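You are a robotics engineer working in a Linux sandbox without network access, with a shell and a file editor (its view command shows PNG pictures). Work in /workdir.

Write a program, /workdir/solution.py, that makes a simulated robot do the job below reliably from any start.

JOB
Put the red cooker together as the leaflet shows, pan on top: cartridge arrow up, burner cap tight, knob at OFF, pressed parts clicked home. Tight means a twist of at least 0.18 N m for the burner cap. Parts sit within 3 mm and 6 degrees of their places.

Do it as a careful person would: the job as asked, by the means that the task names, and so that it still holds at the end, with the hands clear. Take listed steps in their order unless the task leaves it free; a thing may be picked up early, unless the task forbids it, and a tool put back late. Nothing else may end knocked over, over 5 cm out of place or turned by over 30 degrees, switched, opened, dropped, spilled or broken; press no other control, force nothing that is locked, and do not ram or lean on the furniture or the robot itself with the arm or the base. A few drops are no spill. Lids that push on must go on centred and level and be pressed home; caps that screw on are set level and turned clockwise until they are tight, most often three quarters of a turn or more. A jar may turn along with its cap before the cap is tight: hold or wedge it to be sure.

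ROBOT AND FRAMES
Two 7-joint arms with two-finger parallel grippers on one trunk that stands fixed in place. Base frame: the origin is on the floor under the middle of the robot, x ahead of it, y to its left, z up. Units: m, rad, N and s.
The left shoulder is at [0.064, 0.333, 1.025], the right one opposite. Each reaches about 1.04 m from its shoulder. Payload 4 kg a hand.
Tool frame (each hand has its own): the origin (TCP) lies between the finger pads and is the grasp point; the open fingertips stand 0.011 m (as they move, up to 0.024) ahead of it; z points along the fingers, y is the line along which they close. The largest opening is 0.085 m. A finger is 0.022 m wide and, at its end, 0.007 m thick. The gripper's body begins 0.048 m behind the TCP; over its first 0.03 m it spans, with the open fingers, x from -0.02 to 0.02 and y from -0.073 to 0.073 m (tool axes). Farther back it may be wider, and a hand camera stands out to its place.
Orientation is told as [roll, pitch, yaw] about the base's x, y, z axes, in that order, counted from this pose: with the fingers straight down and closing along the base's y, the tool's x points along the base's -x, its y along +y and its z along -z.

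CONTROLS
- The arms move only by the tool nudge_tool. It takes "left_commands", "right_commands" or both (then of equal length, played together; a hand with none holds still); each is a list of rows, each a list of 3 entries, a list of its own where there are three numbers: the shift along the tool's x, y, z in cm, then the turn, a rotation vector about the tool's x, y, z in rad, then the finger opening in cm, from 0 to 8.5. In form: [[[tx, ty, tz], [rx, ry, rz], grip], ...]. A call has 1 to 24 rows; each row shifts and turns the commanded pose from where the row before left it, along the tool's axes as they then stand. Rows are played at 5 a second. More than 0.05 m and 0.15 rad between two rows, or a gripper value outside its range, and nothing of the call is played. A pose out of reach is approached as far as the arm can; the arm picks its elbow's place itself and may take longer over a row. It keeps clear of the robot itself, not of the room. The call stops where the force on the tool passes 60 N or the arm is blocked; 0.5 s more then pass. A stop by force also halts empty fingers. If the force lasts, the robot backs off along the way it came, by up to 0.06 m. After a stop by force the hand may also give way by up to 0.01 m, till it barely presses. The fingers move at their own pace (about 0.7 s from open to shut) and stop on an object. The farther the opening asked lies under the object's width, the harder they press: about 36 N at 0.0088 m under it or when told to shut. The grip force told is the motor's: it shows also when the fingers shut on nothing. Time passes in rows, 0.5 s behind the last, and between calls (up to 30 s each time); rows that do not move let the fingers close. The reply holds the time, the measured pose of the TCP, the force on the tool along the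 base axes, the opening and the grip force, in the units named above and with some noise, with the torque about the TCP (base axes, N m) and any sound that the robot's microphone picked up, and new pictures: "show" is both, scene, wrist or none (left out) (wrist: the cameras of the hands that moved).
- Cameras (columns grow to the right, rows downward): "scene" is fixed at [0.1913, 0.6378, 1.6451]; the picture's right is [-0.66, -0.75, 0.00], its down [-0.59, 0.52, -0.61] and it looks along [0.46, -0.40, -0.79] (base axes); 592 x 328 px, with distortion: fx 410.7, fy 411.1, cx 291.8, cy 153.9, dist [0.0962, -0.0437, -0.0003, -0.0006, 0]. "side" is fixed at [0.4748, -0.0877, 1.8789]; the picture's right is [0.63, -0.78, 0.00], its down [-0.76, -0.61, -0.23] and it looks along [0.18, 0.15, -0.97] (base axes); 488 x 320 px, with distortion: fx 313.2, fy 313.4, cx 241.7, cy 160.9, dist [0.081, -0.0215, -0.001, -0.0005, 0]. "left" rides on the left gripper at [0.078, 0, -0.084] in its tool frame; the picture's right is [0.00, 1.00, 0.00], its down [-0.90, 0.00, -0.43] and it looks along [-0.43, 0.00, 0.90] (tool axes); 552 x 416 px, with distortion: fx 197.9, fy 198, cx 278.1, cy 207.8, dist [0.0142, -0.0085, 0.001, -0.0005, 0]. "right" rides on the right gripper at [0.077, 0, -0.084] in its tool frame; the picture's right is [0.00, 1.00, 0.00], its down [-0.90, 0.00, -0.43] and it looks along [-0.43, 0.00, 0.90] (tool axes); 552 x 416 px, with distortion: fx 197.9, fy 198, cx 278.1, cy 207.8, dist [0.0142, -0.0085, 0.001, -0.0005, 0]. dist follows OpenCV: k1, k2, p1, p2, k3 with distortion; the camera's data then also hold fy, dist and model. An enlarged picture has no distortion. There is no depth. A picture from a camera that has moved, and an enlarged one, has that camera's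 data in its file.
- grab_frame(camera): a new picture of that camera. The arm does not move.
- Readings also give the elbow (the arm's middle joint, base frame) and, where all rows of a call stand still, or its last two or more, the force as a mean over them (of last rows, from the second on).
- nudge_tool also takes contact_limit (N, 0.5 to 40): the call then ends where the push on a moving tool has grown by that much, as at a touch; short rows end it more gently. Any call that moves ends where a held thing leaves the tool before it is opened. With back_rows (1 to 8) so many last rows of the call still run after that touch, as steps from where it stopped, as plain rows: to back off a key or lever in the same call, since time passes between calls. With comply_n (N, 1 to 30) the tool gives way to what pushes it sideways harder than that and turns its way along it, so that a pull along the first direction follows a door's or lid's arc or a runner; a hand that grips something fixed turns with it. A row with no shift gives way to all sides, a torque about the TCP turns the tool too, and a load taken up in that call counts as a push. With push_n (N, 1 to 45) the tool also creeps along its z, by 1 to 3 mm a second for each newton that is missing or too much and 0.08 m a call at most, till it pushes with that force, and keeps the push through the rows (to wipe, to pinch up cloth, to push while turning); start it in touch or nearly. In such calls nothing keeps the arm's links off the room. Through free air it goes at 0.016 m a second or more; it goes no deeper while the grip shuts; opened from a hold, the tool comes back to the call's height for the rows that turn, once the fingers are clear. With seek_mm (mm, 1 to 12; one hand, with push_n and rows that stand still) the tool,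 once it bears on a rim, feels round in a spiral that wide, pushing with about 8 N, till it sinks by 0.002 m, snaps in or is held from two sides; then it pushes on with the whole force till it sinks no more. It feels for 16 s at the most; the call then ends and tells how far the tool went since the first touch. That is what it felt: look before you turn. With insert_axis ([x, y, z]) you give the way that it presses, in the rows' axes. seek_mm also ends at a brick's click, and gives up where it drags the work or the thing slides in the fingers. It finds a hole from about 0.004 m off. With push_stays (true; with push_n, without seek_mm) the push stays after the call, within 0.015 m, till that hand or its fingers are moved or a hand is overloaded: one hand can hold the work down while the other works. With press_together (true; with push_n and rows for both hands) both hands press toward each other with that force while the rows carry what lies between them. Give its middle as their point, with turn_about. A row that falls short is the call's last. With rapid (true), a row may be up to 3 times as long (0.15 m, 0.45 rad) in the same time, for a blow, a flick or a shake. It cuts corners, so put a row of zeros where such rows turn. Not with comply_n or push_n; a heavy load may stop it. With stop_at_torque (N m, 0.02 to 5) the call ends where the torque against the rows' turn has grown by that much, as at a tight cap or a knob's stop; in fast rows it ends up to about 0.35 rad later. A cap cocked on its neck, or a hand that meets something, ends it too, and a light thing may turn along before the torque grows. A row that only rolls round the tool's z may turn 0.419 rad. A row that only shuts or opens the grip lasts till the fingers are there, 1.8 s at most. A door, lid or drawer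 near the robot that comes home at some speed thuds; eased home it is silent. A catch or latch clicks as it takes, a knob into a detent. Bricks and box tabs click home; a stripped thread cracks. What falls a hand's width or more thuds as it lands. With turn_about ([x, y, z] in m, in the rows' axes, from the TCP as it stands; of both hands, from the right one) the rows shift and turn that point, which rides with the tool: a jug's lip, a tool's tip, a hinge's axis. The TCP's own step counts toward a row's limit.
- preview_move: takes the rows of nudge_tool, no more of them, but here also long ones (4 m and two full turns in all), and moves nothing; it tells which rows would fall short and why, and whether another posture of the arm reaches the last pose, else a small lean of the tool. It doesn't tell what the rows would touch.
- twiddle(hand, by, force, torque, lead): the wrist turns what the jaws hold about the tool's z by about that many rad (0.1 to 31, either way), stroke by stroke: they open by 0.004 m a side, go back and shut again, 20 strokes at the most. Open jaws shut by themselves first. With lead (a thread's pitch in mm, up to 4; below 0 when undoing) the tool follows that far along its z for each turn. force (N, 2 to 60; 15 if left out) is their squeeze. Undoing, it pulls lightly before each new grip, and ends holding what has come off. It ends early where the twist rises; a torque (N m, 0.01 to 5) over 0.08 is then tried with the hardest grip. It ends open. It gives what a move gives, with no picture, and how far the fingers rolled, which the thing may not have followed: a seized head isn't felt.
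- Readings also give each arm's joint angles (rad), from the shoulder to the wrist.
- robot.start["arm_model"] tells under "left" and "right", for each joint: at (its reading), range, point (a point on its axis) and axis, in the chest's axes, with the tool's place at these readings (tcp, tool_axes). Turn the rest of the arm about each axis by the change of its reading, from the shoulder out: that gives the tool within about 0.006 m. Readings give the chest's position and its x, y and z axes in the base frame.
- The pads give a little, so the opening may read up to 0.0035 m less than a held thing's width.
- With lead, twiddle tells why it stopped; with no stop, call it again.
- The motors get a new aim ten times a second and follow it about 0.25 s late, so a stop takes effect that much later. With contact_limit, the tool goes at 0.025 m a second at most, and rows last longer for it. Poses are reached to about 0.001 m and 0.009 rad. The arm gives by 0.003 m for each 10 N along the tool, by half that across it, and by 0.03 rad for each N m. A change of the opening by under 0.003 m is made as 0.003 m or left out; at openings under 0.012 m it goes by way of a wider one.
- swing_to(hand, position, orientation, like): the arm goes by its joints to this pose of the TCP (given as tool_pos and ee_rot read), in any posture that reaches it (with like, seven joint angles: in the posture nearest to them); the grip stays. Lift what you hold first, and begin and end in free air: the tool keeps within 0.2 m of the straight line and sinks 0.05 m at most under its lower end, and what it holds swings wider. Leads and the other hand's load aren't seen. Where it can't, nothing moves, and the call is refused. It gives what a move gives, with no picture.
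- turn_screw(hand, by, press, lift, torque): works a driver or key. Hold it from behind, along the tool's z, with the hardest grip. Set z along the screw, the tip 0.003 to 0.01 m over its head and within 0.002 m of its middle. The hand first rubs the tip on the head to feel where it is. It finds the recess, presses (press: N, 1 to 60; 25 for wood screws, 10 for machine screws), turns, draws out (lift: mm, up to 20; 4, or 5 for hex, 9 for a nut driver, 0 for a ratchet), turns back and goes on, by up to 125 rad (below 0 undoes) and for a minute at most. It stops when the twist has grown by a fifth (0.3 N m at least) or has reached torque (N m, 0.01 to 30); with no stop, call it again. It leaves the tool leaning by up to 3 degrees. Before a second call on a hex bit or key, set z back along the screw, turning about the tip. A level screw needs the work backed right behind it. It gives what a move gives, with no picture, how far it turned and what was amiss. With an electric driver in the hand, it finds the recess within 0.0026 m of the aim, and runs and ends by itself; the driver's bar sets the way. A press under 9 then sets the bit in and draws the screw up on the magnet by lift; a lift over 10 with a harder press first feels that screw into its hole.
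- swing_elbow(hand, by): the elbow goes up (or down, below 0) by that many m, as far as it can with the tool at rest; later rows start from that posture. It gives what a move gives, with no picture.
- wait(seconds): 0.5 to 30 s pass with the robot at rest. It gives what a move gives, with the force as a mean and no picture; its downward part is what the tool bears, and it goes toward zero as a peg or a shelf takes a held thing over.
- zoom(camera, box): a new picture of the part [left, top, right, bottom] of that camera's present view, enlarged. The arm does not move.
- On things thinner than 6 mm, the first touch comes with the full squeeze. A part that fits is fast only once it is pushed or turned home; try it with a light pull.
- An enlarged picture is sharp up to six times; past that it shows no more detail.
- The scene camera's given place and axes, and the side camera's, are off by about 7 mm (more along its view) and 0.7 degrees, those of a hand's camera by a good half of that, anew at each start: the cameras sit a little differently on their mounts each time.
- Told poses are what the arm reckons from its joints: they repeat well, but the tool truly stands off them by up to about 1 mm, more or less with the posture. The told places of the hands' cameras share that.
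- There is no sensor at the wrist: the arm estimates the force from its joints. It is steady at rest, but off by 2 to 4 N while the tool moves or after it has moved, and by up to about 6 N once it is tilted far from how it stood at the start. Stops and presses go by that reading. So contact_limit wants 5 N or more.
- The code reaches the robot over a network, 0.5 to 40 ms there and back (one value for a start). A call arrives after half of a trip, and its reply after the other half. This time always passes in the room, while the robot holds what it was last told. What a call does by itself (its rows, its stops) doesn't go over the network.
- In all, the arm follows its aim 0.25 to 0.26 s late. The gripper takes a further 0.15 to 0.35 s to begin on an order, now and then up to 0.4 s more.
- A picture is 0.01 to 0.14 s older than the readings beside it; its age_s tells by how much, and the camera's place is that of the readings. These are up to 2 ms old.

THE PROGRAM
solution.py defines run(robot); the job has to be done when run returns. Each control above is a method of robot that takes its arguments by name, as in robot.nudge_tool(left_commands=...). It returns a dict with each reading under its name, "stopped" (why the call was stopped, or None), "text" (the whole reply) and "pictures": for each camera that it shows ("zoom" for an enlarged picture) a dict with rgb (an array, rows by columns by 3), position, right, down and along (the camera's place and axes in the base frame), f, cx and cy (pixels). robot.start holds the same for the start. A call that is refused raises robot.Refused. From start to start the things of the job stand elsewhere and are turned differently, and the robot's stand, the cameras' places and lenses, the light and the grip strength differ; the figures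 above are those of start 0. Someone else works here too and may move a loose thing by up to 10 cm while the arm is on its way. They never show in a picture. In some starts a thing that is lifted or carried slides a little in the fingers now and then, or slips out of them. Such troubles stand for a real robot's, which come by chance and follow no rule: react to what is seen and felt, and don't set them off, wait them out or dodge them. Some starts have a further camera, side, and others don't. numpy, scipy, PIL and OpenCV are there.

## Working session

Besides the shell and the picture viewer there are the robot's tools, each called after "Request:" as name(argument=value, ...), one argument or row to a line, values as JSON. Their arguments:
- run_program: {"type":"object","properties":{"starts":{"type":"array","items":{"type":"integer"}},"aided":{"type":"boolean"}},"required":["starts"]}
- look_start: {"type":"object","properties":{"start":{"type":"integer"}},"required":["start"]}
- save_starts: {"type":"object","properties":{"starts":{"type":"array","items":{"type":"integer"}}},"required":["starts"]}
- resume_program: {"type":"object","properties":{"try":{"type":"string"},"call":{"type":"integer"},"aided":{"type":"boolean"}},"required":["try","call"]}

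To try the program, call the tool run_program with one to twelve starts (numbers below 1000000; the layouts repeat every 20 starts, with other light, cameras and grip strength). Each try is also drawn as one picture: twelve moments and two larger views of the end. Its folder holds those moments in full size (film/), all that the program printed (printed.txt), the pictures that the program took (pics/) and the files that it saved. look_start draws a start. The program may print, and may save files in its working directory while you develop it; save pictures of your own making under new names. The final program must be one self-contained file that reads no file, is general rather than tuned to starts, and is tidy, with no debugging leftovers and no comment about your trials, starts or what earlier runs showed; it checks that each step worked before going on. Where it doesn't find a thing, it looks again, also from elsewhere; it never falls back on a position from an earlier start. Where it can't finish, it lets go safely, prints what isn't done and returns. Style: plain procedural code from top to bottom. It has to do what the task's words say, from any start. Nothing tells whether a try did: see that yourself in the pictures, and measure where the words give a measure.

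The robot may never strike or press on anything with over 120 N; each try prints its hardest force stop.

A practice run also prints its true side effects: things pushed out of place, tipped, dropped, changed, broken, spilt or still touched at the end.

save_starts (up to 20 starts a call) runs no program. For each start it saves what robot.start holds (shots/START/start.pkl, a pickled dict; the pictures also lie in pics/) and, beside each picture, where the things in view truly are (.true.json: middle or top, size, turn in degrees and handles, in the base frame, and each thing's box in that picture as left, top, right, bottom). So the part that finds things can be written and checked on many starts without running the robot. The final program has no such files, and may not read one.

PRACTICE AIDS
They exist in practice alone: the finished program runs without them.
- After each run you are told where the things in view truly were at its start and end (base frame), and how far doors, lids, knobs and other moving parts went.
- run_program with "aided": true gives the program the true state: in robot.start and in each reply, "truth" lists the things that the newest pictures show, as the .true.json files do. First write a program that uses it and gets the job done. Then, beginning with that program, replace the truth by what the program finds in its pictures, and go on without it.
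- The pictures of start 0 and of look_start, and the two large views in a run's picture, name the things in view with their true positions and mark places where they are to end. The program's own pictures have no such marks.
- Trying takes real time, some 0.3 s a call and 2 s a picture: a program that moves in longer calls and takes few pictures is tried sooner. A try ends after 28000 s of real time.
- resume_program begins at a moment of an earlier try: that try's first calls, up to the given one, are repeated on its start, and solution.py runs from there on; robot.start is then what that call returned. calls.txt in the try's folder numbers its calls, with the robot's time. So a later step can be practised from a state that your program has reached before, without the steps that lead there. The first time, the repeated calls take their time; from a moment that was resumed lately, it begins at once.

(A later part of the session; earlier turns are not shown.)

```bash
cd /workdir; mkdir -p src; cat > src/a_geom.py <<'E'
"""Put the small gas cooker together as its leaflet shows."""
import itertools

import cv2
import numpy as np
from scipy.spatial import ConvexHull
from scipy.spatial.transform import Rotation

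MM = 0.001
DEG = np.pi / 180
EX, EY, EZ = np.eye(3)
HANDS = ("left", "right")
FINGERS_DOWN = np.diag([-1.0, 1.0, -1.0])


# ---------------------------------------------------------------- poses

def unit(v):
    v = np.asarray(v, float)
    return v / (np.linalg.norm(v, axis=-1, keepdims=True) + 1e-12)


def wrap(angle):
    return (angle + np.pi) % (2 * np.pi) - np.pi


def turn(vector):
    return Rotation.from_rotvec(np.asarray(vector, float)).as_matrix()


def turn_vector(matrix):
    return Rotation.from_matrix(matrix[:3, :3]).as_rotvec()


def frame(position=(0, 0, 0), axes=None):
    pose = np.eye(4)
    pose[:3, 3] = position
    if axes is not None:
        pose[:3, :3] = axes
    return pose


def spin(angle):
    return frame(axes=turn(EZ * angle))


def inverse(pose):
    return frame(-pose[:3, :3].T @ pose[:3, 3], pose[:3, :3].T)


def carry(pose, points):
    return np.asarray(points) @ pose[:3, :3].T + pose[:3, 3]


def shifted(pose, shift):
    return frame(pose[:3, 3] + shift, pose[:3, :3])


def swing(a, b):
    """The shortest rotation that takes direction a to direction b."""
    axis = np.cross(a, b)
    if np.linalg.norm(axis) < 1e-9:
        return np.eye(3) if np.dot(a, b) > 0 else turn(np.pi * unit(np.cross(a, [0.6, 0.8, 0.1])))
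    return turn(unit(axis) * np.arctan2(np.linalg.norm(axis), np.dot(a, b)))


def angle_between(a, b):
    return np.arctan2(np.linalg.norm(np.cross(a, b)), np.dot(a, b))


def heading(angle):
    return np.array([np.cos(angle), np.sin(angle), 0.0])


def bearing(v):
    return np.arctan2(v[1], v[0])
E
cat > src/b_arm.py <<'E'


# ---------------------------------------------------------------- arms

S = {}
UPPER_ARM, FOREARM, WRIST_TO_TCP = 0.4208, 0.3143, 0.3095


def call(name, **arguments):
    reply = getattr(S["robot"], name)(**arguments)
    S["read"].update({key: value for key, value in reply.items() if key != "pictures"})
    return reply


def tool_pose(hand):
    read = S["read"]
    axes = Rotation.from_euler("xyz", read[hand + "_ee_rot"]).as_matrix() @ FINGERS_DOWN
    return frame(read[hand + "_tool_pos"], axes)


def opening(hand):
    return S["read"][hand + "_width"]


def force(hand):
    return np.array(S["read"][hand + "_contact_force"])


def shoulder(hand):
    return np.array(S["robot"].start["arm_model"][hand]["point"][1]) + S["read"]["chest position"]


def arm_state(hand, pose):
    """Stretch, wrist bend and wrist roll that a tool pose needs with the elbow up."""
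    along = pose[:3, 2]
    line = pose[:3, 3] - WRIST_TO_TCP * along - shoulder(hand)
    stretch = np.linalg.norm(line)
    way = line / stretch
    cosine = (UPPER_ARM ** 2 + stretch ** 2 - FOREARM ** 2) / (2 * UPPER_ARM * stretch)
    lift = np.arccos(np.clip(cosine, -1, 1))
    elbow = UPPER_ARM * (np.cos(lift) * way + np.sin(lift) * unit(EZ - way[2] * way))
    forearm = unit(line - elbow)
    outward = unit(forearm - np.dot(forearm, along) * along)
    roll = np.arctan2(np.dot(outward, pose[:3, 1]), np.dot(outward, pose[:3, 0]))
    return stretch, angle_between(forearm, along), roll


def reach_margin(hand, pose):
    """Above zero where the arm can hold the pose; 1 is ample."""
    stretch, bend, roll = arm_state(hand, pose)
    return min((0.728 - stretch) / 0.04, (stretch - 0.3) / 0.05, (1.98 - bend) / 0.25,
               (bend - 0.4) / 0.3, (2.8 - abs(roll)) / 0.5, 1.0)


def joints_for(hand, pose):
    """Joint angles for a tool pose, with the elbow up."""
    model = S["robot"].start["arm_model"][hand]
    target = shifted(pose, -np.array(S["read"]["chest position"]))
    axes = np.array(model["axis"])
    angles = np.array([0, 0.5, 0, 1.3, 0, 1.3, 0.0])
    angles[0] = axes[0][2] * bearing(pose[:3, 3] - shoulder(hand))
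    for _ in range(60):
        chain, lines = np.eye(4), []
        for point, axis, change in zip(model["point"], axes, angles - model["at"]):
            lines.append((carry(chain, point), chain[:3, :3] @ axis))
            chain = chain @ frame(point, turn(axis * change)) @ frame(-np.array(point))
        tool = chain @ frame(model["tcp"], np.array(model["tool_axes"]).T)
        error = np.r_[target[:3, 3] - tool[:3, 3], 0.3 * turn_vector(target @ inverse(tool))]
        slope = np.array([np.r_[np.cross(a, tool[:3, 3] - p), 0.3 * a] for p, a in lines]).T
        slope[:, 2] = 0
        step = slope.T @ np.linalg.solve(slope @ slope.T + 1e-3 * np.eye(6), error)
        angles += np.clip(step, -0.3, 0.3)
    return wrap(angles)


def swing_arm(hand, pose):
    orientation = Rotation.from_matrix(pose[:3, :3] @ FINGERS_DOWN).as_euler("xyz")
    call("swing_to", hand=hand, position=pose[:3, 3].tolist(), orientation=orientation.tolist(),
         like=joints_for(hand, pose).tolist())
    S["aim"][hand] = tool_pose(hand)


def lean_and_twist(hand, pose):
    """The tool's lean from straight down, and its twist counted round the wrist's free range."""
    lean = swing(-EZ, pose[:3, 2])
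    middle = bearing(pose[:3, 3] - WRIST_TO_TCP * pose[:3, 2] - shoulder(hand))
    return turn_vector(lean), middle + wrap(bearing(lean.T @ pose[:3, 0]) - middle)


def tool_axes(lean, twist):
    """Axes of a tool whose camera side points to `twist` before it is leant."""
    return turn(lean) @ turn(EZ * (twist + np.pi)) @ FINGERS_DOWN


def path_between(hand, a, b, step=0.04, twist_step=0.13):
    (lean_a, twist_a), (lean_b, twist_b) = lean_and_twist(hand, a), lean_and_twist(hand, b)
    count = int(np.ceil(max(np.linalg.norm(b[:3, 3] - a[:3, 3]) / step, 1e-6,
                            (np.linalg.norm(lean_b - lean_a) + abs(twist_b - twist_a)) / twist_step)))
    return [frame(a[:3, 3] + t * (b[:3, 3] - a[:3, 3]),
                  tool_axes(lean_a + t * (lean_b - lean_a), twist_a + t * (twist_b - twist_a)))
            for t in np.arange(1, count + 1) / count]


def follow(hand, poses, **options):
    """Take the tool through the poses; the reply of the last call tells whether it was stopped."""
    for first in range(0, len(poses), 24):
        rows = []
        for pose in poses[first:first + 24]:
            change = inverse(S["aim"][hand]) @ pose
            rows.append([(100 * change[:3, 3]).tolist(), turn_vector(change).tolist(), 100 * S["grip"][hand]])
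            S["aim"][hand] = pose
        reply = call("nudge_tool", **{hand + "_commands": rows}, **options)
        if reply["stopped"]:
            S["aim"][hand] = tool_pose(hand)
            break
    return reply


def move(hand, *goals, step=0.04, rest=0, **options):
    poses = []
    for goal in goals:
        poses += path_between(hand, poses[-1] if poses else S["aim"][hand], goal, step)
    return follow(hand, poses + [poses[-1]] * rest, **options)


def set_grip(hand, width):
    S["grip"][hand] = float(np.clip(width, 0, 0.085))
    return follow(hand, [S["aim"][hand]])
E
cat > src/c_cam.py <<'E'


# ---------------------------------------------------------------- hand cameras

def told_camera(picture):
    axes = np.array([picture["right"], picture["down"], picture["along"]]).T
    return frame(picture["position"], Rotation.from_matrix(axes).as_matrix())


def begin(robot):
    S.clear()
    S.update(robot=robot, read=dict(robot.start), aim={}, grip={}, told_mount={}, mount={}, lens={})
    for hand in HANDS:
        picture = robot.start["pictures"][hand]
        S["aim"][hand] = tool_pose(hand)
        S["grip"][hand] = 0.085
        S["told_mount"][hand] = inverse(tool_pose(hand)) @ told_camera(picture)
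        S["mount"][hand] = S["told_mount"][hand].copy()
        S["lens"][hand] = {key: picture[key] for key in ("f", "cx", "cy")}
        S["lens"][hand]["size"] = np.array(picture["rgb"].shape[1::-1])


def camera_pose(view):
    return view["tool"] @ S["mount"][view["hand"]]


def project(view, points):
    local = carry(inverse(camera_pose(view)), points)
    return view["f"] * local[..., :2] / np.maximum(local[..., 2:], 1e-3) + view["centre"]


def rays(view, pixels):
    flat = (np.asarray(pixels, float) - view["centre"]) / view["f"]
    return unit(np.concatenate([flat, np.ones_like(flat[..., :1])], -1)) @ camera_pose(view)[:3, :3].T


def on_level(view, pixels, height):
    eye, way = camera_pose(view)[:3, 3], rays(view, pixels)
    return eye + way * (height - eye[2]) / np.minimum(way[..., 2:], -1e-3)


def look(hand, points):
    """An enlarged picture that just holds the points."""
    lens = S["lens"][hand]
    local = carry(inverse(tool_pose(hand) @ S["told_mount"][hand]), np.reshape(points, (-1, 3)))
    pixels = lens["f"] * local[:, :2] / np.maximum(local[:, 2:], 0.01) + [lens["cx"], lens["cy"]]
    low, high = np.clip(pixels.min(0), 0, lens["size"]), np.clip(pixels.max(0), 0, lens["size"])
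    half = lens["size"] / 2 * np.clip(((high - low) / lens["size"]).max(), 1 / 6, 0.9)
    middle = np.clip((low + high) / 2, half, lens["size"] - half)
    box = [int(round(value)) for value in (*(middle - half), *(middle + half))]
    picture = S["robot"].zoom(camera=hand, box=box)["pictures"]["zoom"]
    return {"hand": hand, "rgb": picture["rgb"], "f": picture["f"],
            "centre": np.array([picture["cx"], picture["cy"]]), "opening": opening(hand),
            "tool": told_camera(picture) @ inverse(S["told_mount"][hand])}


def ball(centre, radius):
    return np.asarray(centre) + radius * np.vstack([np.eye(3), -np.eye(3)])


def looking_pose(hand, target, distance, slant, azimuth, twist):
    """Tool pose whose camera sees the target from `azimuth`, `slant` off the vertical."""
    mount = S["mount"][hand]
    sight = -(np.cos(slant) * EZ + np.sin(slant) * heading(azimuth))
    axes = tool_axes(np.zeros(3), twist)
    axes = swing(axes @ mount[:3, 2], sight) @ axes
    return frame(np.asarray(target) - distance * sight - axes @ mount[:3, 3], axes)
E
cat > dev/lib.py <<'E'
import glob as _g, pickle, json, time, sys, os
for _f in sorted(_g.glob('/workdir/src/[a-y]_*.py')): exec(compile(open(_f).read(),_f,'exec'))
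np.set_printoptions(precision=4,suppress=True,linewidth=200)
def T(name,r=None):
    r=r or S['robot'].start
    return [t for t in r['truth'] if name in t['name']]
def rundir(d):
    if d=='last': return sorted(_g.glob('/workdir/runs/*'))[-1]
    return d if os.path.exists(d) else _g.glob('/workdir/runs/'+d+'*')[0]
E
cat > solution.py <<'E'
exec(open('/workdir/dev/lib.py').read())
def run(robot):
    begin(robot); t0=time.time(); V=[]
    for h,y in(('right',-0.3),('left',0.35)):
        swing_arm(h,frame([0.5,y,1.08],tool_axes(np.zeros(3),0)))
        print(h,S['read'][h+'_joint angles'],S['read']['t'],tool_pose(h)[:3,3])
    def shots(h,tg,dist,items,views):
        for sl,az,tw in views:
            P=looking_pose(h,tg,dist,sl*DEG,az*DEG,tw*DEG)
            m=reach_margin(h,P)
            if m<0 or P[2,3]<0.88: print('skip',sl,az,tw,round(m,2),P[2,3]); continue
            A=S['aim'][h]; hi=max(A[2,3],P[2,3],0.95)
            r=move(h,frame([*A[:2,3],hi],A[:3,:3]),frame([*P[:2,3],hi],P[:3,:3]),P,rest=2)
            e=inverse(P)@tool_pose(h)
            for name,c,rad in items:
                v=look(h,ball(c,rad)); v['tag']=name; v['read']=tool_pose(h); v['q']=S['read'][h+'_joint angles']; V.append(v)
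            d=inverse(v['read'])@v['tool']
            print(len(V),sl,az,tw,np.round(S['read'][h+'_joint angles'],2),np.round(arm_state(h,P),2),np.round(e[:3,3]*1e3,1),np.round(d[:3,3]*1e3,1),np.round(turn_vector(d)*1e3,1),r['stopped'])
    c=np.array([0.685,0.075,0.79])
    views=[(0,0,0),(0,0,-70),(0,0,70),(25,180,0),(35,180,150),(35,180,-150),(50,180,-150),(35,90,90),(35,-90,-90),(35,135,135),(35,-135,-135),(50,90,90),(50,-90,-90),(20,0,0),(25,45,45),(25,-45,-45)]
    shots('left',c+[0,0.03,0],0.24,[('case',c,0.17),('well',c+[0,0.05,0],0.11),('post',c+[-0.015,0.05,0.005],0.04),('bay',c+[0,-0.1,0],0.11),('pegs',c+[-0.08,-0.1,0.02],0.05)],views)
    c=np.array([0.725,0.481,0.759])
    shots('left',c+[-0.03,-0.07,0],0.24,[('plate',c,0.13),('prong',[0.68,0.286,0.777],0.05),('slot',c+[-0.05,-0.04,0],0.05)],[(0,0,0),(35,180,150),(50,180,-150),(35,90,90),(35,-90,-90),(35,135,135),(35,-135,-135)])
    c=np.array([0.55,0.41,0.76])
    shots('left',c,0.24,[('drum',[0.531,0.528,0.765],0.04),('cap',[0.551,0.409,0.76],0.04),('knob',[0.56,0.34,0.766],0.03),('lever',[0.505,0.304,0.749],0.02),('pin',[0.634,0.341,0.758],0.03)],[(0,0,0),(35,180,150),(50,180,-150),(35,90,90),(50,-90,-90),(30,0,0)])
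    move('left',frame([0.5,0.4,1.08],tool_axes(np.zeros(3),0)))
    for w in (0.085,0.07,0.055,0.04,0.025,0.012,0.004,0):
        set_grip('left',w); follow('left',[S['aim']['left']]*2)
        for rad in (0.2,0.06,0.035):
            v=look('left',carry(tool_pose('left'),ball([0,0,0],rad))); v['tag']='hand'; V.append(v)
    c=np.array([0.685,-0.2,0.79])
    shots('right',c,0.27,[('rcase',[0.685,0.075,0.79],0.17),('cart',[0.599,-0.183,0.786],0.09),('hood',[0.76,-0.165,0.783],0.1),('pan',[0.716,-0.31,0.801],0.13)],[(0,0,0),(0,0,80),(35,180,150),(55,180,-150),(35,90,90),(50,-90,-90),(35,135,135),(45,-135,-135),(20,0,0)])
    pickle.dump((V,{k:S[k] for k in('mount','told_mount','lens')}),open('views.pkl','wb'))
    print(time.time()-t0)
E
```

```text
(no output)
```

Request:
run_program(
  starts=[3],
)

```text
start 3: the program ran to its end; ended at 212 s after 205 calls; force stops 0; side effects: none; picture: runs/007_start3/film.png
truly, at the start (base frame, m): red cooker case middle [0.685, 0.075, 0.794], turned -90.0 degrees; burner drum middle [0.531, 0.528, 0.765], turned -173.0 degrees; square drip plate middle [0.725, 0.481, 0.759], turned 102.0 degrees; pan prong middle [0.815, 0.286, 0.777], turned -90.0 degrees; pan prong middle [0.77, 0.286, 0.777], turned -90.0 degrees; pan prong middle [0.725, 0.286, 0.777], turned -90.0 degrees; pan prong middle [0.68, 0.286, 0.777], turned -90.0 degrees; short orange cartridge middle [0.599, -0.183, 0.786], turned 180.0 degrees; cartridge hood middle [0.76, -0.165, 0.783], turned 90.0 degrees; little custard pan middle [0.716, -0.31, 0.801], turned 180.0 degrees; spark pin middle [0.634, 0.341, 0.758], turned -149.0 degrees; burner cap middle [0.551, 0.409, 0.76], turned 11.0 degrees; pointer knob middle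 [0.56, 0.34, 0.766], turned -40.0 degrees; lever grip middle [0.505, 0.304, 0.749], turned -66.0 degrees; cooker board middle [0.685, 0.08, 0.763], turned -90.0 degrees
truly, at the end (base frame, m): red cooker case middle [0.685, 0.075, 0.794], turned -90.0 degrees; burner drum middle [0.531, 0.528, 0.765], turned -173.0 degrees; square drip plate middle [0.725, 0.481, 0.759], turned 102.0 degrees; pan prong middle [0.815, 0.286, 0.777], turned -90.0 degrees; pan prong middle [0.77, 0.286, 0.777], turned -90.0 degrees; pan prong middle [0.725, 0.286, 0.777], turned -90.0 degrees; pan prong middle [0.68, 0.286, 0.777], turned -90.0 degrees; short orange cartridge middle [0.599, -0.183, 0.786], turned 180.0 degrees; cartridge hood middle [0.76, -0.165, 0.783], turned 90.0 degrees; little custard pan middle [0.716, -0.31, 0.801], turned 180.0 degrees; spark pin middle [0.634, 0.341, 0.758], turned -149.0 degrees; burner cap middle [0.551, 0.409, 0.76], turned 11.0 degrees; pointer knob middle [0.56, 0.34, 0.766], turned -40.0 degrees; lever grip middle [0.505, 0.304, 0.749], turned -66.0 degrees; cooker board middle [0.685, 0.08, 0.763], turned -90.0 degrees; cooker leaflet middle [1.005, 0.071, 0.873], turned -79.0 degrees
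.9  1.8 -1. ] None
60 25 -45 -45 [ 0.28  1.09 -0.35  0.49  0.3   1.57  0.34] [ 0.72  1.6  -0.42] [-0.3 -0.6  0.7] [-1.4  1.4 -0.1] [ 0.3  1.9 -1.1] None
63 0 0 0 [-0.34  0.62 -0.25  1.68  0.18  0.42  0.02] [ 0.5   0.43 -0.3 ] [-0.4 -0.3  0.7] [-1.4  1.  -0.2] [-1.4  2.1 -0.6] None
skip 35 180 150 -0.22 0.8823891753133446
skip 50 180 -150 0.2 0.8653909100092281
66 35 90 90 [-0.26  0.98  0.05  0.81 -0.21  1.4  -1.25] [0.68 1.41 1.28] [ 0.4 -0.6  0.6] [-1.1 -0.4 -0. ] [-1.1 -0.3 -0.7] None
69 35 -90 -90 [-0.12  0.95 -0.38  0.95  0.49  1.33  1.33] [ 0.66  1.29 -1.49] [-0.5 -0.4  0.4] [-0.5  1.6  0.4] [ 0.2  2.  -1.8] None
72 35 135 135 [-0.13  0.8   0.26  1.22 -0.38  1.09 -1.88] [0.61 1.06 2.03] [1.1 0.5 0.8] [-0.6 -0.6 -0. ] [-0.1  0.4 -1.2] None
75 35 -135 -135 [-0.34  0.84 -0.63  1.29  0.66  1.09  1.97] [ 0.59  0.99 -2.3 ] [-0.3  0.2  0.9] [ 0.2  0.8 -0.1] [ 3.2  1.  -0.4] None
skip 0 0 0 -0.57 0.8894905576409353
skip 35 180 150 -0.46 0.8833891753133446
skip 50 180 -150 0.01 0.8663909100092281
80 35 90 90 [-0.29  0.65  0.11  1.49 -0.26  1.07 -1.06] [0.55 1.07 1.14] [1.3 0.5 1. ] [-1.5 -0.7 -0.1] [ 0.   0.1 -1.1] None
skip 50 -90 -90 1.0 0.8688303094767853
85 30 0 0 [-0.24  0.73 -0.17  1.34  0.13  1.16  0.05] [ 0.58  1.17 -0.13] [ 0.2 -0.8  1.6] [-1.9  0.6 -0. ] [ 0.2  1.1 -1.5] None
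113 0 0 0 [ 0.31  0.51  0.06  1.6   0.17  0.61 -0.39] [ 0.52  0.61 -0.44] [0.1 1.1 0.1] [-1.  -0.2 -0.3] [-2.1  2.3 -0.1] None
117 0 0 80 [-0.35  0.87 -0.67  1.08  0.08  1.18  1.28] [0.63 1.24 1.59] [-1.5  0.5 -0.6] [-0.6 -0.5 -0.2] [-3.5  1.8 -0.1] None
121 35 180 150 [-0.39  0.72 -0.89  1.48  0.52  0.93  2.19] [0.54 0.87 2.75] [-0.8 -0.9  0.1] [-0.1 -0.6 -0.5] [-0.2  0.7 -0.4] None
125 55 180 -150 [ 0.06  0.57 -0.64  1.91  1.26  0.81  1.96] [0.43 0.54 2.19] [ 0.1 -0.7 -0. ] [ 0.   0.  -0.4] [ 0.9  2.8 -0.6] None
129 35 90 90 [ 0.27  1.04 -0.43  0.55  0.52  1.67  1.09] [0.71 1.63 1.19] [-1.2  0.3  0.4] [-0.2 -0.5 -0.1] [-1.2  0.9 -0.1] None
133 50 -90 -90 [-0.22  0.91 -0.14  0.93 -0.32  1.37 -1.37] [ 0.66  1.38 -1.32] [ 1.  -0.3 -0.7] [-0.4  0.3 -0.3] [ 0.7  3.3 -2.1] None
137 35 135 135 [ 0.04  0.84 -0.73  1.12  0.71  1.35  1.62] [0.62 1.22 1.93] [-1.1 -1.1  0.2] [ 0.1 -0.4 -0.3] [0.5 0.  1.2] None
141 45 -135 -135 [ 0.08  0.55  0.14  1.57 -0.44  0.83 -2.06] [ 0.53  0.81 -2.15] [ 0.8 -1.2 -0.9] [-0.2 -0.  -0.3] [ 1.3  2.  -1.3] None
145 20 0 0 [ 0.12  0.87 -0.22  0.82  0.2   1.36 -0.3 ] [ 0.67  1.36 -0.22] [0.  1.8 0.1] [-1.2 -0.4 -0. ] [-1.9  2.9 -0.1] None
188.7355887889862
```

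```bash
cd /workdir; cat $(ls -d runs/* | tail -1)/printed.txt | cut -c1-170
```

```text
right [0.086, 0.311, 0.031, 1.375, -0.012, 1.457, -0.054] 8.2 [ 0.4998 -0.2997  1.0797]
left [-0.037, 0.312, 0.017, 1.372, -0.007, 1.463, 0.054] 16.8 [0.4999 0.3498 1.0804]
5 0 0 0 [ 0.49  0.62  0.05  1.52  0.28  0.62 -0.65] [0.54 0.63 0.69] [-0.4  0.3  0. ] [-1.2  0.8 -0.4] [-1.4  1.5 -1. ] None
10 0 0 -70 [-0.21  0.86 -0.68  1.24  0.16  0.92  0.93] [ 0.6   0.98 -1.33] [-0.   0.2  0.3] [-0.5  1.4  0.3] [ 0.4  1.3 -1.9] None
15 0 0 70 [ 0.66  1.09  0.28  0.57  0.2   1.58 -1.74] [0.71 1.63 1.82] [-0.5  0.6  0.7] [-0.9 -0.5  0.2] [-1.   0.2 -1.7] None
20 25 180 0 [ 1.41  0.96  1.24  2.12  0.88 -0.41 -1.75] [0.39 0.57 2.61] [-0.1 -0.7  0.1] [-0.8  0.8 -0.3] [-0.7  0.9 -2.1] None
skip 35 180 150 -0.19 0.9133891753133446
25 35 180 -150 [-0.21  0.88 -1.    1.38  0.77  1.    1.91] [ 0.57  0.85 -2.54] [0.3 0.7 0.4] [ 0.2  0.4 -0.1] [ 1.4  1.6 -2.7] None
skip 50 180 -150 -0.29 0.8963909100092281
30 35 90 90 [ 0.17  0.9  -0.09  0.88 -0.09  1.32 -1.77] [0.67 1.34 1.74] [0.2 0.8 0.3] [-1.3 -0.5  0.2] [-0.7 -0.2 -0.3] None
skip 35 -90 -90 -0.14 0.9152370530932958
35 35 135 135 [ 0.33  0.74  0.12  1.21 -0.19  1.06 -2.52] [0.61 1.06 2.6 ] [0.3 0.3 0.5] [-0.5 -0.7 -0.1] [ 0.9 -0.8 -1.5] None
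40 35 -135 -135 [ 0.22  0.97 -0.72  0.93  0.75  1.41  1.54] [ 0.66  1.3  -1.82] [-0.2  0.3  0.9] [-0.   0.9  0.1] [ 1.6  1.9 -0.8] None
45 50 90 90 [-0.06  0.91 -0.21  1.01 -0.28  1.21 -1.54] [0.65 1.25 1.46] [0.1 0.2 0.9] [-1.2 -0.8  0.1] [-0.1  1.3 -0.4] None
skip 50 -90 -90 -1.27 0.8988303094767853
50 20 0 0 [ 0.26  0.95 -0.28  0.79  0.28  1.34 -0.47] [0.68 1.35 0.37] [-0.3  0.1  0.7] [-2.   0.6 -0.2] [-0.1  2.  -1.8] None
55 25 45 45 [ 0.26  1.03 -0.18  0.6   0.16  1.52 -1.15] [0.71 1.54 1.11] [0.5 0.  0.9] [-2.  -0.2  0.2] [-0.9  1.8 -1. ] None
60 25 -45 -45 [ 0.28  1.09 -0.35  0.49  0.3   1.57  0.34] [ 0.72  1.6  -0.42] [-0.3 -0.6  0.7] [-1.4  1.4 -0.1] [ 0.3  1.9 -1.1] None
63 0 0 0 [-0.34  0.62 -0.25  1.68  0.18  0.42  0.02] [ 0.5   0.43 -0.3 ] [-0.4 -0.3  0.7] [-1.4  1.  -0.2] [-1.4  2.1 -0.6] None
skip 35 180 150 -0.22 0.8823891753133446
skip 50 180 -150 0.2 0.8653909100092281
66 35 90 90 [-0.26  0.98  0.05  0.81 -0.21  1.4  -1.25] [0.68 1.41 1.28] [ 0.4 -0.6  0.6] [-1.1 -0.4 -0. ] [-1.1 -0.3 -0.7] None
69 35 -90 -90 [-0.12  0.95 -0.38  0.95  0.49  1.33  1.33] [ 0.66  1.29 -1.49] [-0.5 -0.4  0.4] [-0.5  1.6  0.4] [ 0.2  2.  -1.8] None
72 35 135 135 [-0.13  0.8   0.26  1.22 -0.38  1.09 -1.88] [0.61 1.06 2.03] [1.1 0.5 0.8] [-0.6 -0.6 -0. ] [-0.1  0.4 -1.2] None
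75 35 -135 -135 [-0.34  0.84 -0.63  1.29  0.66  1.09  1.97] [ 0.59  0.99 -2.3 ] [-0.3  0.2  0.9] [ 0.2  0.8 -0.1] [ 3.2  1.  -0.4] None
skip 0 0 0 -0.57 0.8894905576409353
skip 35 180 150 -0.46 0.8833891753133446
skip 50 180 -150 0.01 0.8663909100092281
80 35 90 90 [-0.29  0.65  0.11  1.49 -0.26  1.07 -1.06] [0.55 1.07 1.14] [1.3 0.5 1. ] [-1.5 -0.7 -0.1] [ 0.   0.1 -1.1] None
skip 50 -90 -90 1.0 0.8688303094767853
85 30 0 0 [-0.24  0.73 -0.17  1.34  0.13  1.16  0.05] [ 0.58  1.17 -0.13] [ 0.2 -0.8  1.6] [-1.9  0.6 -0. ] [ 0.2  1.1 -1.5] None
113 0 0 0 [ 0.31  0.51  0.06  1.6   0.17  0.61 -0.39] [ 0.52  0.61 -0.44] [0.1 1.1 0.1] [-1.  -0.2 -0.3] [-2.1  2.3 -0.1] None
117 0 0 80 [-0.35  0.87 -0.67  1.08  0.08  1.18  1.28] [0.63 1.24 1.59] [-1.5  0.5 -0.6] [-0.6 -0.5 -0.2] [-3.5  1.8 -0.1] None
121 35 180 150 [-0.39  0.72 -0.89  1.48  0.52  0.93  2.19] [0.54 0.87 2.75] [-0.8 -0.9  0.1] [-0.1 -0.6 -0.5] [-0.2  0.7 -0.4] None
125 55 180 -150 [ 0.06  0.57 -0.64  1.91  1.26  0.81  1.96] [0.43 0.54 2.19] [ 0.1 -0.7 -0. ] [ 0.   0.  -0.4] [ 0.9  2.8 -0.6] None
129 35 90 90 [ 0.27  1.04 -0.43  0.55  0.52  1.67  1.09] [0.71 1.63 1.19] [-1.2  0.3  0.4] [-0.2 -0.5 -0.1] [-1.2  0.9 -0.1] None
133 50 -90 -90 [-0.22  0.91 -0.14  0.93 -0.32  1.37 -1.37] [ 0.66  1.38 -1.32] [ 1.  -0.3 -0.7] [-0.4  0.3 -0.3] [ 0.7  3.3 -2.1] None
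137 35 135 135 [ 0.04  0.84 -0.73  1.12  0.71  1.35  1.62] [0.62 1.22 1.93] [-1.1 -1.1  0.2] [ 0.1 -0.4 -0.3] [0.5 0.  1.2] None
141 45 -135 -135 [ 0.08  0.55  0.14  1.57 -0.44  0.83 -2.06] [ 0.53  0.81 -2.15] [ 0.8 -1.2 -0.9] [-0.2 -0.  -0.3] [ 1.3  2.  -1.3] None
145 20 0 0 [ 0.12  0.87 -0.22  0.82  0.2   1.36 -0.3 ] [ 0.67  1.36 -0.22] [0.  1.8 0.1] [-1.2 -0.4 -0. ] [-1.9  2.9 -0.1] None
188.7355887889862
```

```bash
cd /workdir; cat > dev/ba.py <<'E'
exec(open('/workdir/dev/lib.py').read())
from scipy.optimize import least_squares
V,M=pickle.load(open(rundir(sys.argv[1])+'/views.pkl','rb')); S.update(M)
sift=cv2.SIFT_create(1500,contrastThreshold=0.02)
for h in HANDS:
    W=[v for v in V if v['hand']==h and v['tag']!='hand']
    for v in W:
        k,d=sift.detectAndCompute(cv2.cvtColor(v['rgb'],cv2.COLOR_RGB2GRAY),None)
        v['k']=np.array([x.pt for x in k]); v['d']=d
    pairs=[]
    for i,j in itertools.combinations(range(len(W)),2):
        a,b=W[i],W[j]
        if a['d'] is None or b['d'] is None or len(a['d'])<3 or len(b['d'])<3: continue
        ca,cb=camera_pose(a)[:3,3],camera_pose(b)[:3,3]
        if np.linalg.norm(ca-cb)<0.03: continue
        m=[x for x,y in cv2.BFMatcher().knnMatch(a['d'],b['d'],k=2) if x.distance<0.7*y.distance]
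        if not m: continue
        pa=a['k'][[x.queryIdx for x in m]]; pb=b['k'][[x.trainIdx for x in m]]
        ra,rb=rays(a,pa),rays(b,pb); n=np.cross(ra,rb); s=np.linalg.norm(n,axis=1)
        d=(n@(cb-ca))/s
        t=np.einsum('ij,ij->i',np.cross(cb-ca,rb),n)/s**2; z=(ca+ra*t[:,None])[:,2]
        ok=(abs(d)<0.012)&(s>0.15)&(t>0.1)&(t<0.6)&(z>0.72)&(z<1.0)
        if ok.sum(): pairs.append((i,j,pa[ok],pb[ok]))
    print(h,len(pairs),sum(len(p[2]) for p in pairs))
    m0=S['told_mount'][h]
    for v in W: v['told']=v['tool']
    for mode in('told','read'):
        for v in W: v['tool']=v[mode]
        def res(x):
            S['mount'][h]=m0@frame(x[:3]*1e-3,turn(x[3:]*1e-3)); o=[]
            for i,j,pa,pb in pairs:
                a,b=W[i],W[j]; n=unit(np.cross(rays(a,pa),rays(b,pb)))
                o.append(n@(camera_pose(b)[:3,3]-camera_pose(a)[:3,3])*1e3)
            return np.concatenate(o)
        r=least_squares(res,np.zeros(6),loss='soft_l1',f_scale=1.0,diff_step=None)
        r=least_squares(res,r.x,loss='cauchy',f_scale=0.3)
        print(mode,r.x,np.percentile(abs(r.fun),[25,50,75,90]))
E
time python3 dev/ba.py 007
```

```text
left 1139 5819
told [ -0.3929  -0.201  233.5718  -6.1542 -34.2256  13.2408] [0.1693 0.4008 0.7199 1.0806]
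read [ -0.0416   0.0621 237.3776  -4.6592 -45.8001  -1.2566] [0.1592 0.3527 0.6037 1.0237]
right 404 2163
told [  -0.2964   -0.704   269.9803  226.7237 1546.3784  146.3489] [0.1252 0.2303 0.4603 0.6801]
read [   -0.1973    -0.0756   269.2825  -388.9703   260.1459 -1747.6081] [0.0721 0.2184 0.3747 0.5752]
real	1m10.891s
user	1m48.204s
sys	0m1.187s
```

```bash
cd /workdir; python3 - <<'E'
s=open('dev/ba.py').read()
s=s.replace("""                a,b=W[i],W[j]; n=unit(np.cross(rays(a,pa),rays(b,pb)))
                o.append(n@(camera_pose(b)[:3,3]-camera_pose(a)[:3,3])*1e3)
            return np.concatenate(o)""","""                pass
            C=np.array([camera_pose(v) for v in W])
            ra=np.einsum('nij,nj->ni',C[I,:3,:3],LA); rb=np.einsum('nij,nj->ni',C[J,:3,:3],LB); d=C[J,:3,3]-C[I,:3,3]
            n=np.cross(ra,rb); s=np.linalg.norm(n,axis=1)
            t=np.einsum('ij,ij->i',np.cross(d,rb),n)/s**2+np.einsum('ij,ij->i',np.cross(d,ra),n)/s**2
            return (n*d).sum(1)/s/t*480""")
s=s.replace("    m0=S['told_mount'][h]\n","""    m0=S['told_mount'][h]
    I=np.concatenate([[p[0]]*len(p[2]) for p in pairs]);J=np.concatenate([[p[1]]*len(p[2]) for p in pairs])
    loc=lambda v,p: unit(np.c_[(p-v['centre'])/v['f'],np.ones(len(p))])
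    LA=np.vstack([loc(W[p[0]],p[2]) for p in pairs]);LB=np.vstack([loc(W[p[1]],p[3]) for p in pairs])
""")
s=s.replace("        print(mode,","        pickle.dump(S['mount'][h],open(f'/workdir/dev/mount_{h}_{mode}.pkl','wb'))\n        print(mode,")
open('dev/ba.py','w').write(s)
E
time python3 dev/ba.py 007
```

```text
left 1139 5819
told [-2.5397 -3.715  -2.0828  2.5121  5.3946 -7.145 ] [ 0.1995  1.0299  5.9018 11.2675]
read [-2.3153 -3.4325  0.1416  2.9954  6.1321 -8.7912] [ 0.2292  1.0099  5.9425 11.2483]
right 404 2163
told [  -6.7243   -0.5742 -181.8005    2.9867   -2.469    -3.7032] [ 0.1904  0.6414  4.2698 10.8441]
read [-5.2837  0.0525 -3.0395  3.9016  1.8701 -9.1015] [ 0.1769  0.6164  4.3132 10.7767]
real	0m10.715s
user	0m17.274s
sys	0m1.139s
```

```bash
cd /workdir; cat > dev/ds.py <<'E'
exec(open('/workdir/dev/lib.py').read())
V,M=pickle.load(open(rundir('007')+'/views.pkl','rb')); S.update(M)
for v in V:
    v['told']=v['tool']
    if 'read' in v: v['tool']=v['read']
for h in HANDS: S['mount'][h]=pickle.load(open(f'/workdir/dev/mount_{h}_read.pkl','rb'))
if os.path.exists('/workdir/dev/cal007.pkl'):
    c=pickle.load(open('/workdir/dev/cal007.pkl','rb')); S['mount']=c['mount']
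    for v,t in zip(V,c['tools']): v['tool']=t
exec(open('/workdir/dev/viz.py').read())
def tag(t): return [v for v in V if v['tag']==t]
E
cat > dev/viz.py <<'E'
def ortho(v,P,ur,vr,k,grid=10,ax=(1,0),flip=(-1,-1),level=0):
    """plane of frame P; picture x along axis ax[0], y along ax[1]; mm"""
    us=np.arange(ur[0],ur[1],1/k)[::flip[0]]; vs=np.arange(vr[0],vr[1],1/k)[::flip[1]]
    U,W=np.meshgrid(us,vs); X=np.full(U.shape+(3,),float(level)); X[...,ax[0]]=U; X[...,ax[1]]=W
    p=project(v,carry(P,X*MM)).astype(np.float32)
    im=cv2.remap(v['rgb'],p[...,0],p[...,1],cv2.INTER_CUBIC)[:,:,::-1].copy(); o=im.copy()
    for g in range(int(np.ceil(ur[0]/grid))*grid,int(ur[1]),grid):
        x=int(np.argmin(abs(us-g))); cv2.line(o,(x,0),(x,o.shape[0]),(255,255,0),1); cv2.putText(im,str(g),(x-8,10),0,0.33,(0,255,255),1); cv2.putText(o,str(g),(x-8,10),0,0.33,(0,255,255),1)
    for g in range(int(np.ceil(vr[0]/grid))*grid,int(vr[1]),grid):
        y=int(np.argmin(abs(vs-g))); cv2.line(o,(0,y),(o.shape[1],y),(255,255,0),1); cv2.putText(im,str(g),(0,y+3),0,0.33,(0,255,255),1); cv2.putText(o,str(g),(0,y+3),0,0.33,(0,255,255),1)
    return cv2.addWeighted(im,0.75,o,0.25,0)
def sheet(ims,cols,name='a',k=1):
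    H=max(i.shape[0] for i in ims); W=max(i.shape[1] for i in ims); o=[]
    for i in ims:
        c=np.zeros((H,W,3),np.uint8); c[:i.shape[0],:i.shape[1]]=i; o.append(c)
    while len(o)%cols: o.append(o[0]*0)
    im=np.vstack([np.hstack(o[i:i+cols]) for i in range(0,len(o),cols)])
    if k!=1: im=cv2.resize(im,None,fx=k,fy=k,interpolation=cv2.INTER_AREA if k<1 else cv2.INTER_CUBIC)
    cv2.imwrite(f'/workdir/v/{name}.jpg',im,[1,92])
def raw(v,t='',rot=False):
    im=v['rgb'][:,:,::-1]
    im=(im[::-1,::-1] if rot else im).copy(); cv2.putText(im,str(t),(3,14),0,0.5,(0,255,255),1); return im
E
python3 - <<'E'
exec(open('/workdir/dev/ds.py').read())
sheet([raw(tag(t)[i],f'{t}{i}',True) for t in('bay','pegs') for i in (0,4,8,7,9,11)],3)
E
```

```text
(no output)
```

View /workdir/v/a.jpg

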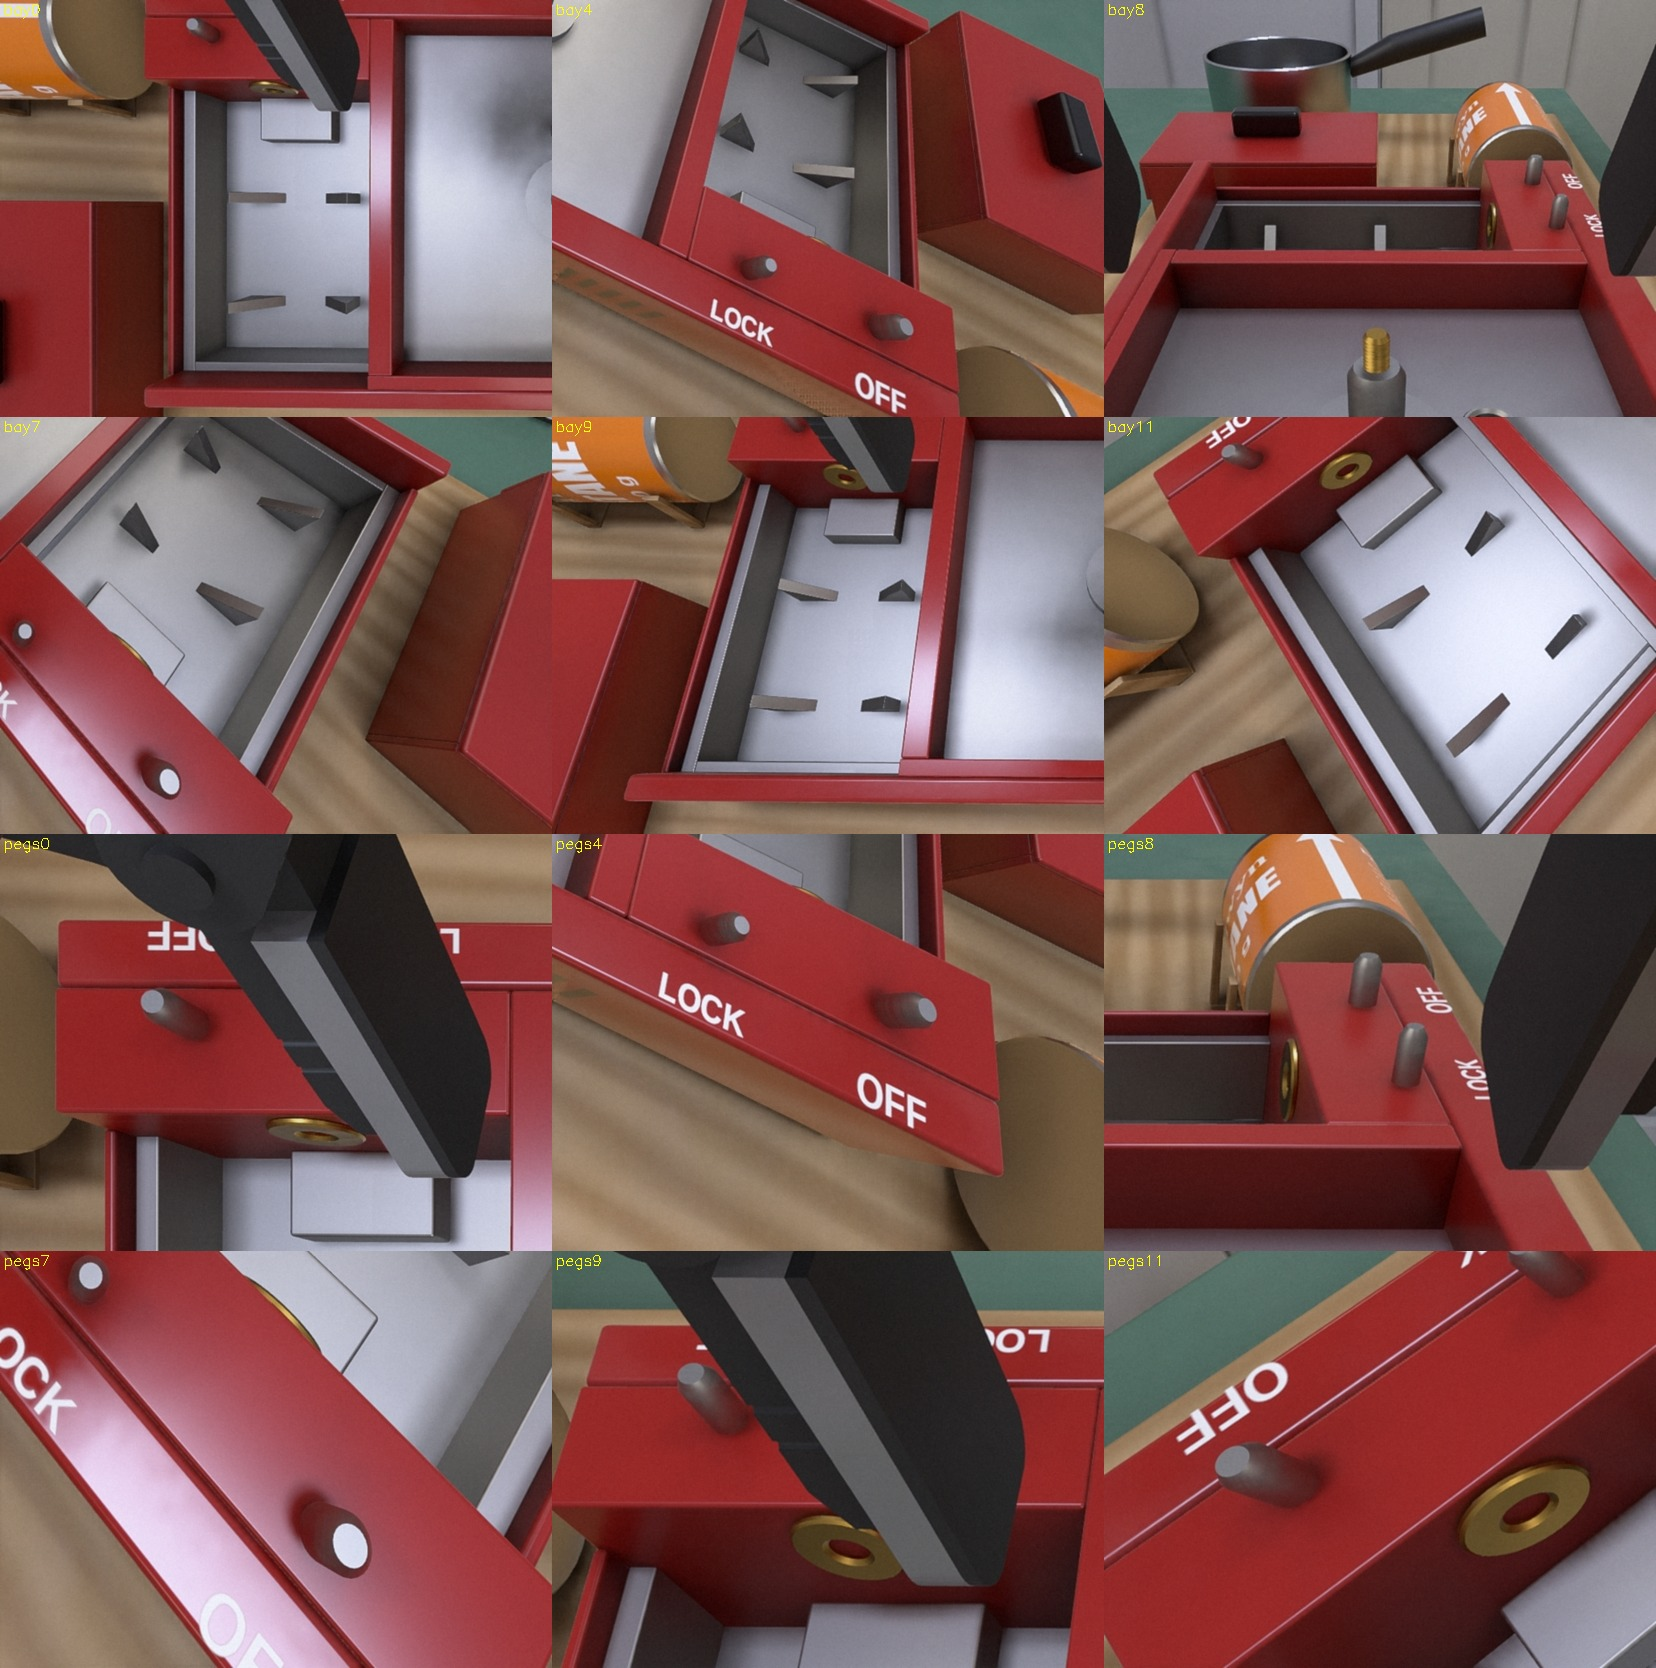

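```bash
cd /workdir; cat >> dev/viz.py <<'E'
def tri(obs,P=None):
    A=np.zeros((3,3));b=np.zeros(3);L=[]
    for v,p in obs:
        r=rays(v,np.array(p,float)); c=camera_pose(v)[:3,3]; Q=np.eye(3)-np.outer(r,r); A+=Q;b+=Q@c;L.append((Q,c))
    X=np.linalg.solve(A,b); e=max(np.linalg.norm(Q@(X-c)) for Q,c in L)
    if P is not None: X=carry(inverse(P),X)
    return np.round(X*1e3,1),round(e*1e3,1)
def picks(views,cols,pts,P,rot=True,k=1):
    for name,ps in pts.items():
        o=[]
        for x,y in ps:
            x,y=x/k,y/k; v=views[int(y//416)*cols+int(x//552)]; p=np.array([x%552,y%416])
            o.append((v,np.array([551,415])-p if rot else p))
        print(name,*tri(o,P))
E
python3 - <<'E'
exec(open('/workdir/dev/ds.py').read())
C=frame([0.685,0.075,0.752])
W=[tag(t)[i] for t in('bay','pegs') for i in (0,4,8,7,9,11)]
picks(W,3,{'kpeg top':[(152,1002),(924,1011),(350,1545),(690,1375),(1232,1461)],
'lpeg top':[(741,926),(90,1275),(1412,1026)],
'deck corner in':[(56,1110),(990,984),(1279,963),(1213,558)],
'inlet':[(849,1549),(1527,1508),(1346,470)],
'block corner':[(292,1236),(377,1318),(826,542),(1367,548)],
'block corner2':[(895,542),(1438,487)],
'lip back-right':[(197,369),(693,771),(378,488)],
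'lip front-right':[(156,1136),(771,487),(1264,549),(655,1568)],
'lip front-right out':[(137,1136),(759,487),(1250,558),(633,1568)],
'back corner':[(146,391),(628,777),(446,463)],
'v1 out':[(229,197),(779,583),(262,610),(1365,623)],
'v1 in':[(285,197),(837,598),(198,587),(1427,590)],
'v2 out':[(228,305),(751,702),(320,514),(1450,752)],
'v2 in':[(285,300),(816,704),(259,501),(1507,698)],
'v1l in':[(326,198),(879,596),(156,550),(1467,551)],
'v1l out':[(347,198),(904,583),(137,504),(1495,516)],
'divider back':[(369,375),(900,760)],
},C)
sheet([ortho(tag('case')[0],C,(-160,160),(-110,110),2.6,level=64),ortho(tag('case')[2],C,(-160,160),(-110,110),2.6,level=64)],2)
E
```

```text
kpeg top [ -77.4 -117.8   73.3] 0.6
lpeg top [-79.3 -65.6  75.1] 0.7
deck corner in [ -56.1 -150.2   59.4] 4.1
inlet [-54.7 -95.5  47.6] 0.4
block corner [ -31.4 -116.2   19.6] 1.7
block corner2 [-29.3 -74.4  23.8] 1.3
lip back-right [  92.1 -142.5   35.4] 2.1
lip front-right [ -55.4 -142.3   37.6] 1.0
lip front-right out [ -55.6 -148.    37.5] 1.0
back corner [  93.2 -146.    65.1] 0.6
v1 out [   0.5 -126.7   34.2] 0.3
v1 in [   0.3 -108.2   10.5] 0.7
v2 out [  60.4 -128.3   31.3] 1.1
v2 in [  60.4 -107.8   11.5] 0.6
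v1l in [ -0.  -84.1  11.7] 0.5
v1l out [  1.2 -63.2  32.6] 1.8
divider back [ 86.6 -42.5  58.7] 0.3
```

View /workdir/v/a.jpg

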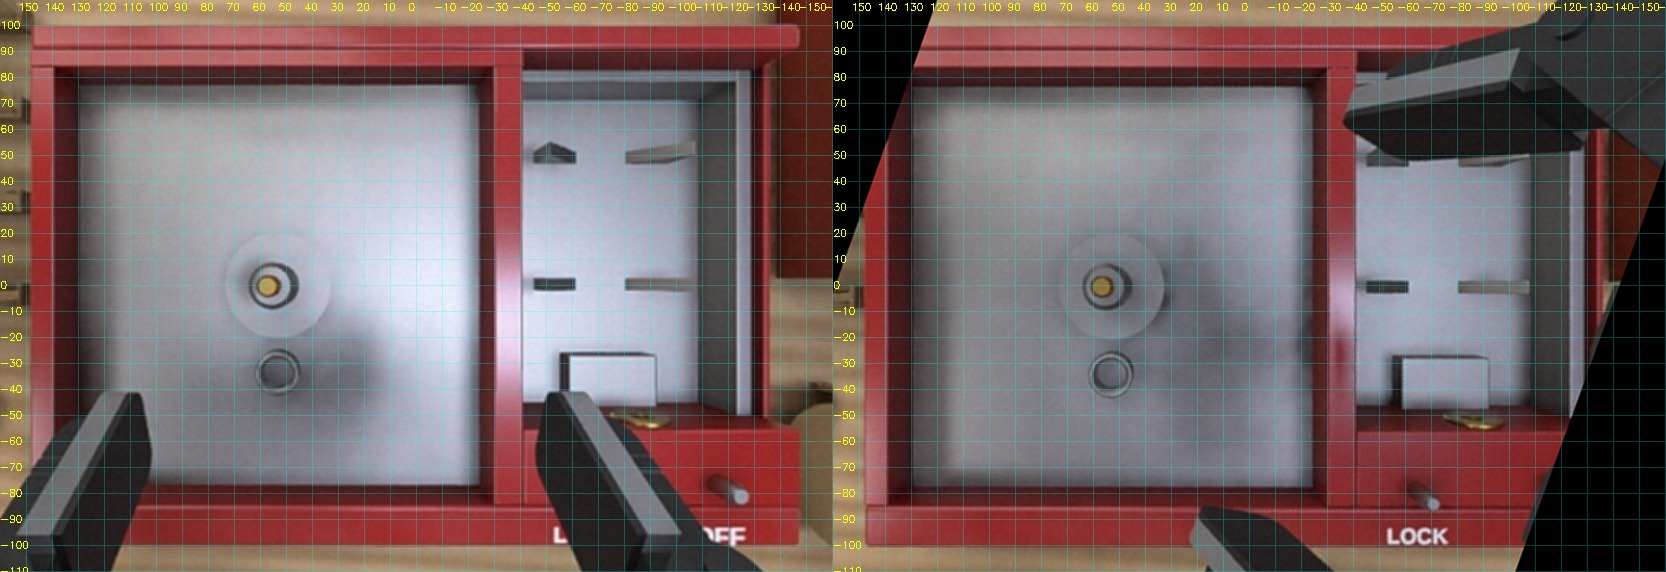

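```bash
cd /workdir; python3 - <<'E'
exec(open('/workdir/dev/ds.py').read())
sheet([raw(tag(t)[i],f'{t}{i}') for t,i in(('hand',0),('hand',1),('hand',9),('hand',11),('hand',15),('hand',23))],3,'b')
sheet([raw(tag(t)[i],f'{t}{i}',True) for t,i in(('post',0),('post',4),('post',5),('post',8),('post',9),('post',7),('plate',0),('plate',1),('plate',3))],3)
E
```

```text
(no output)
```

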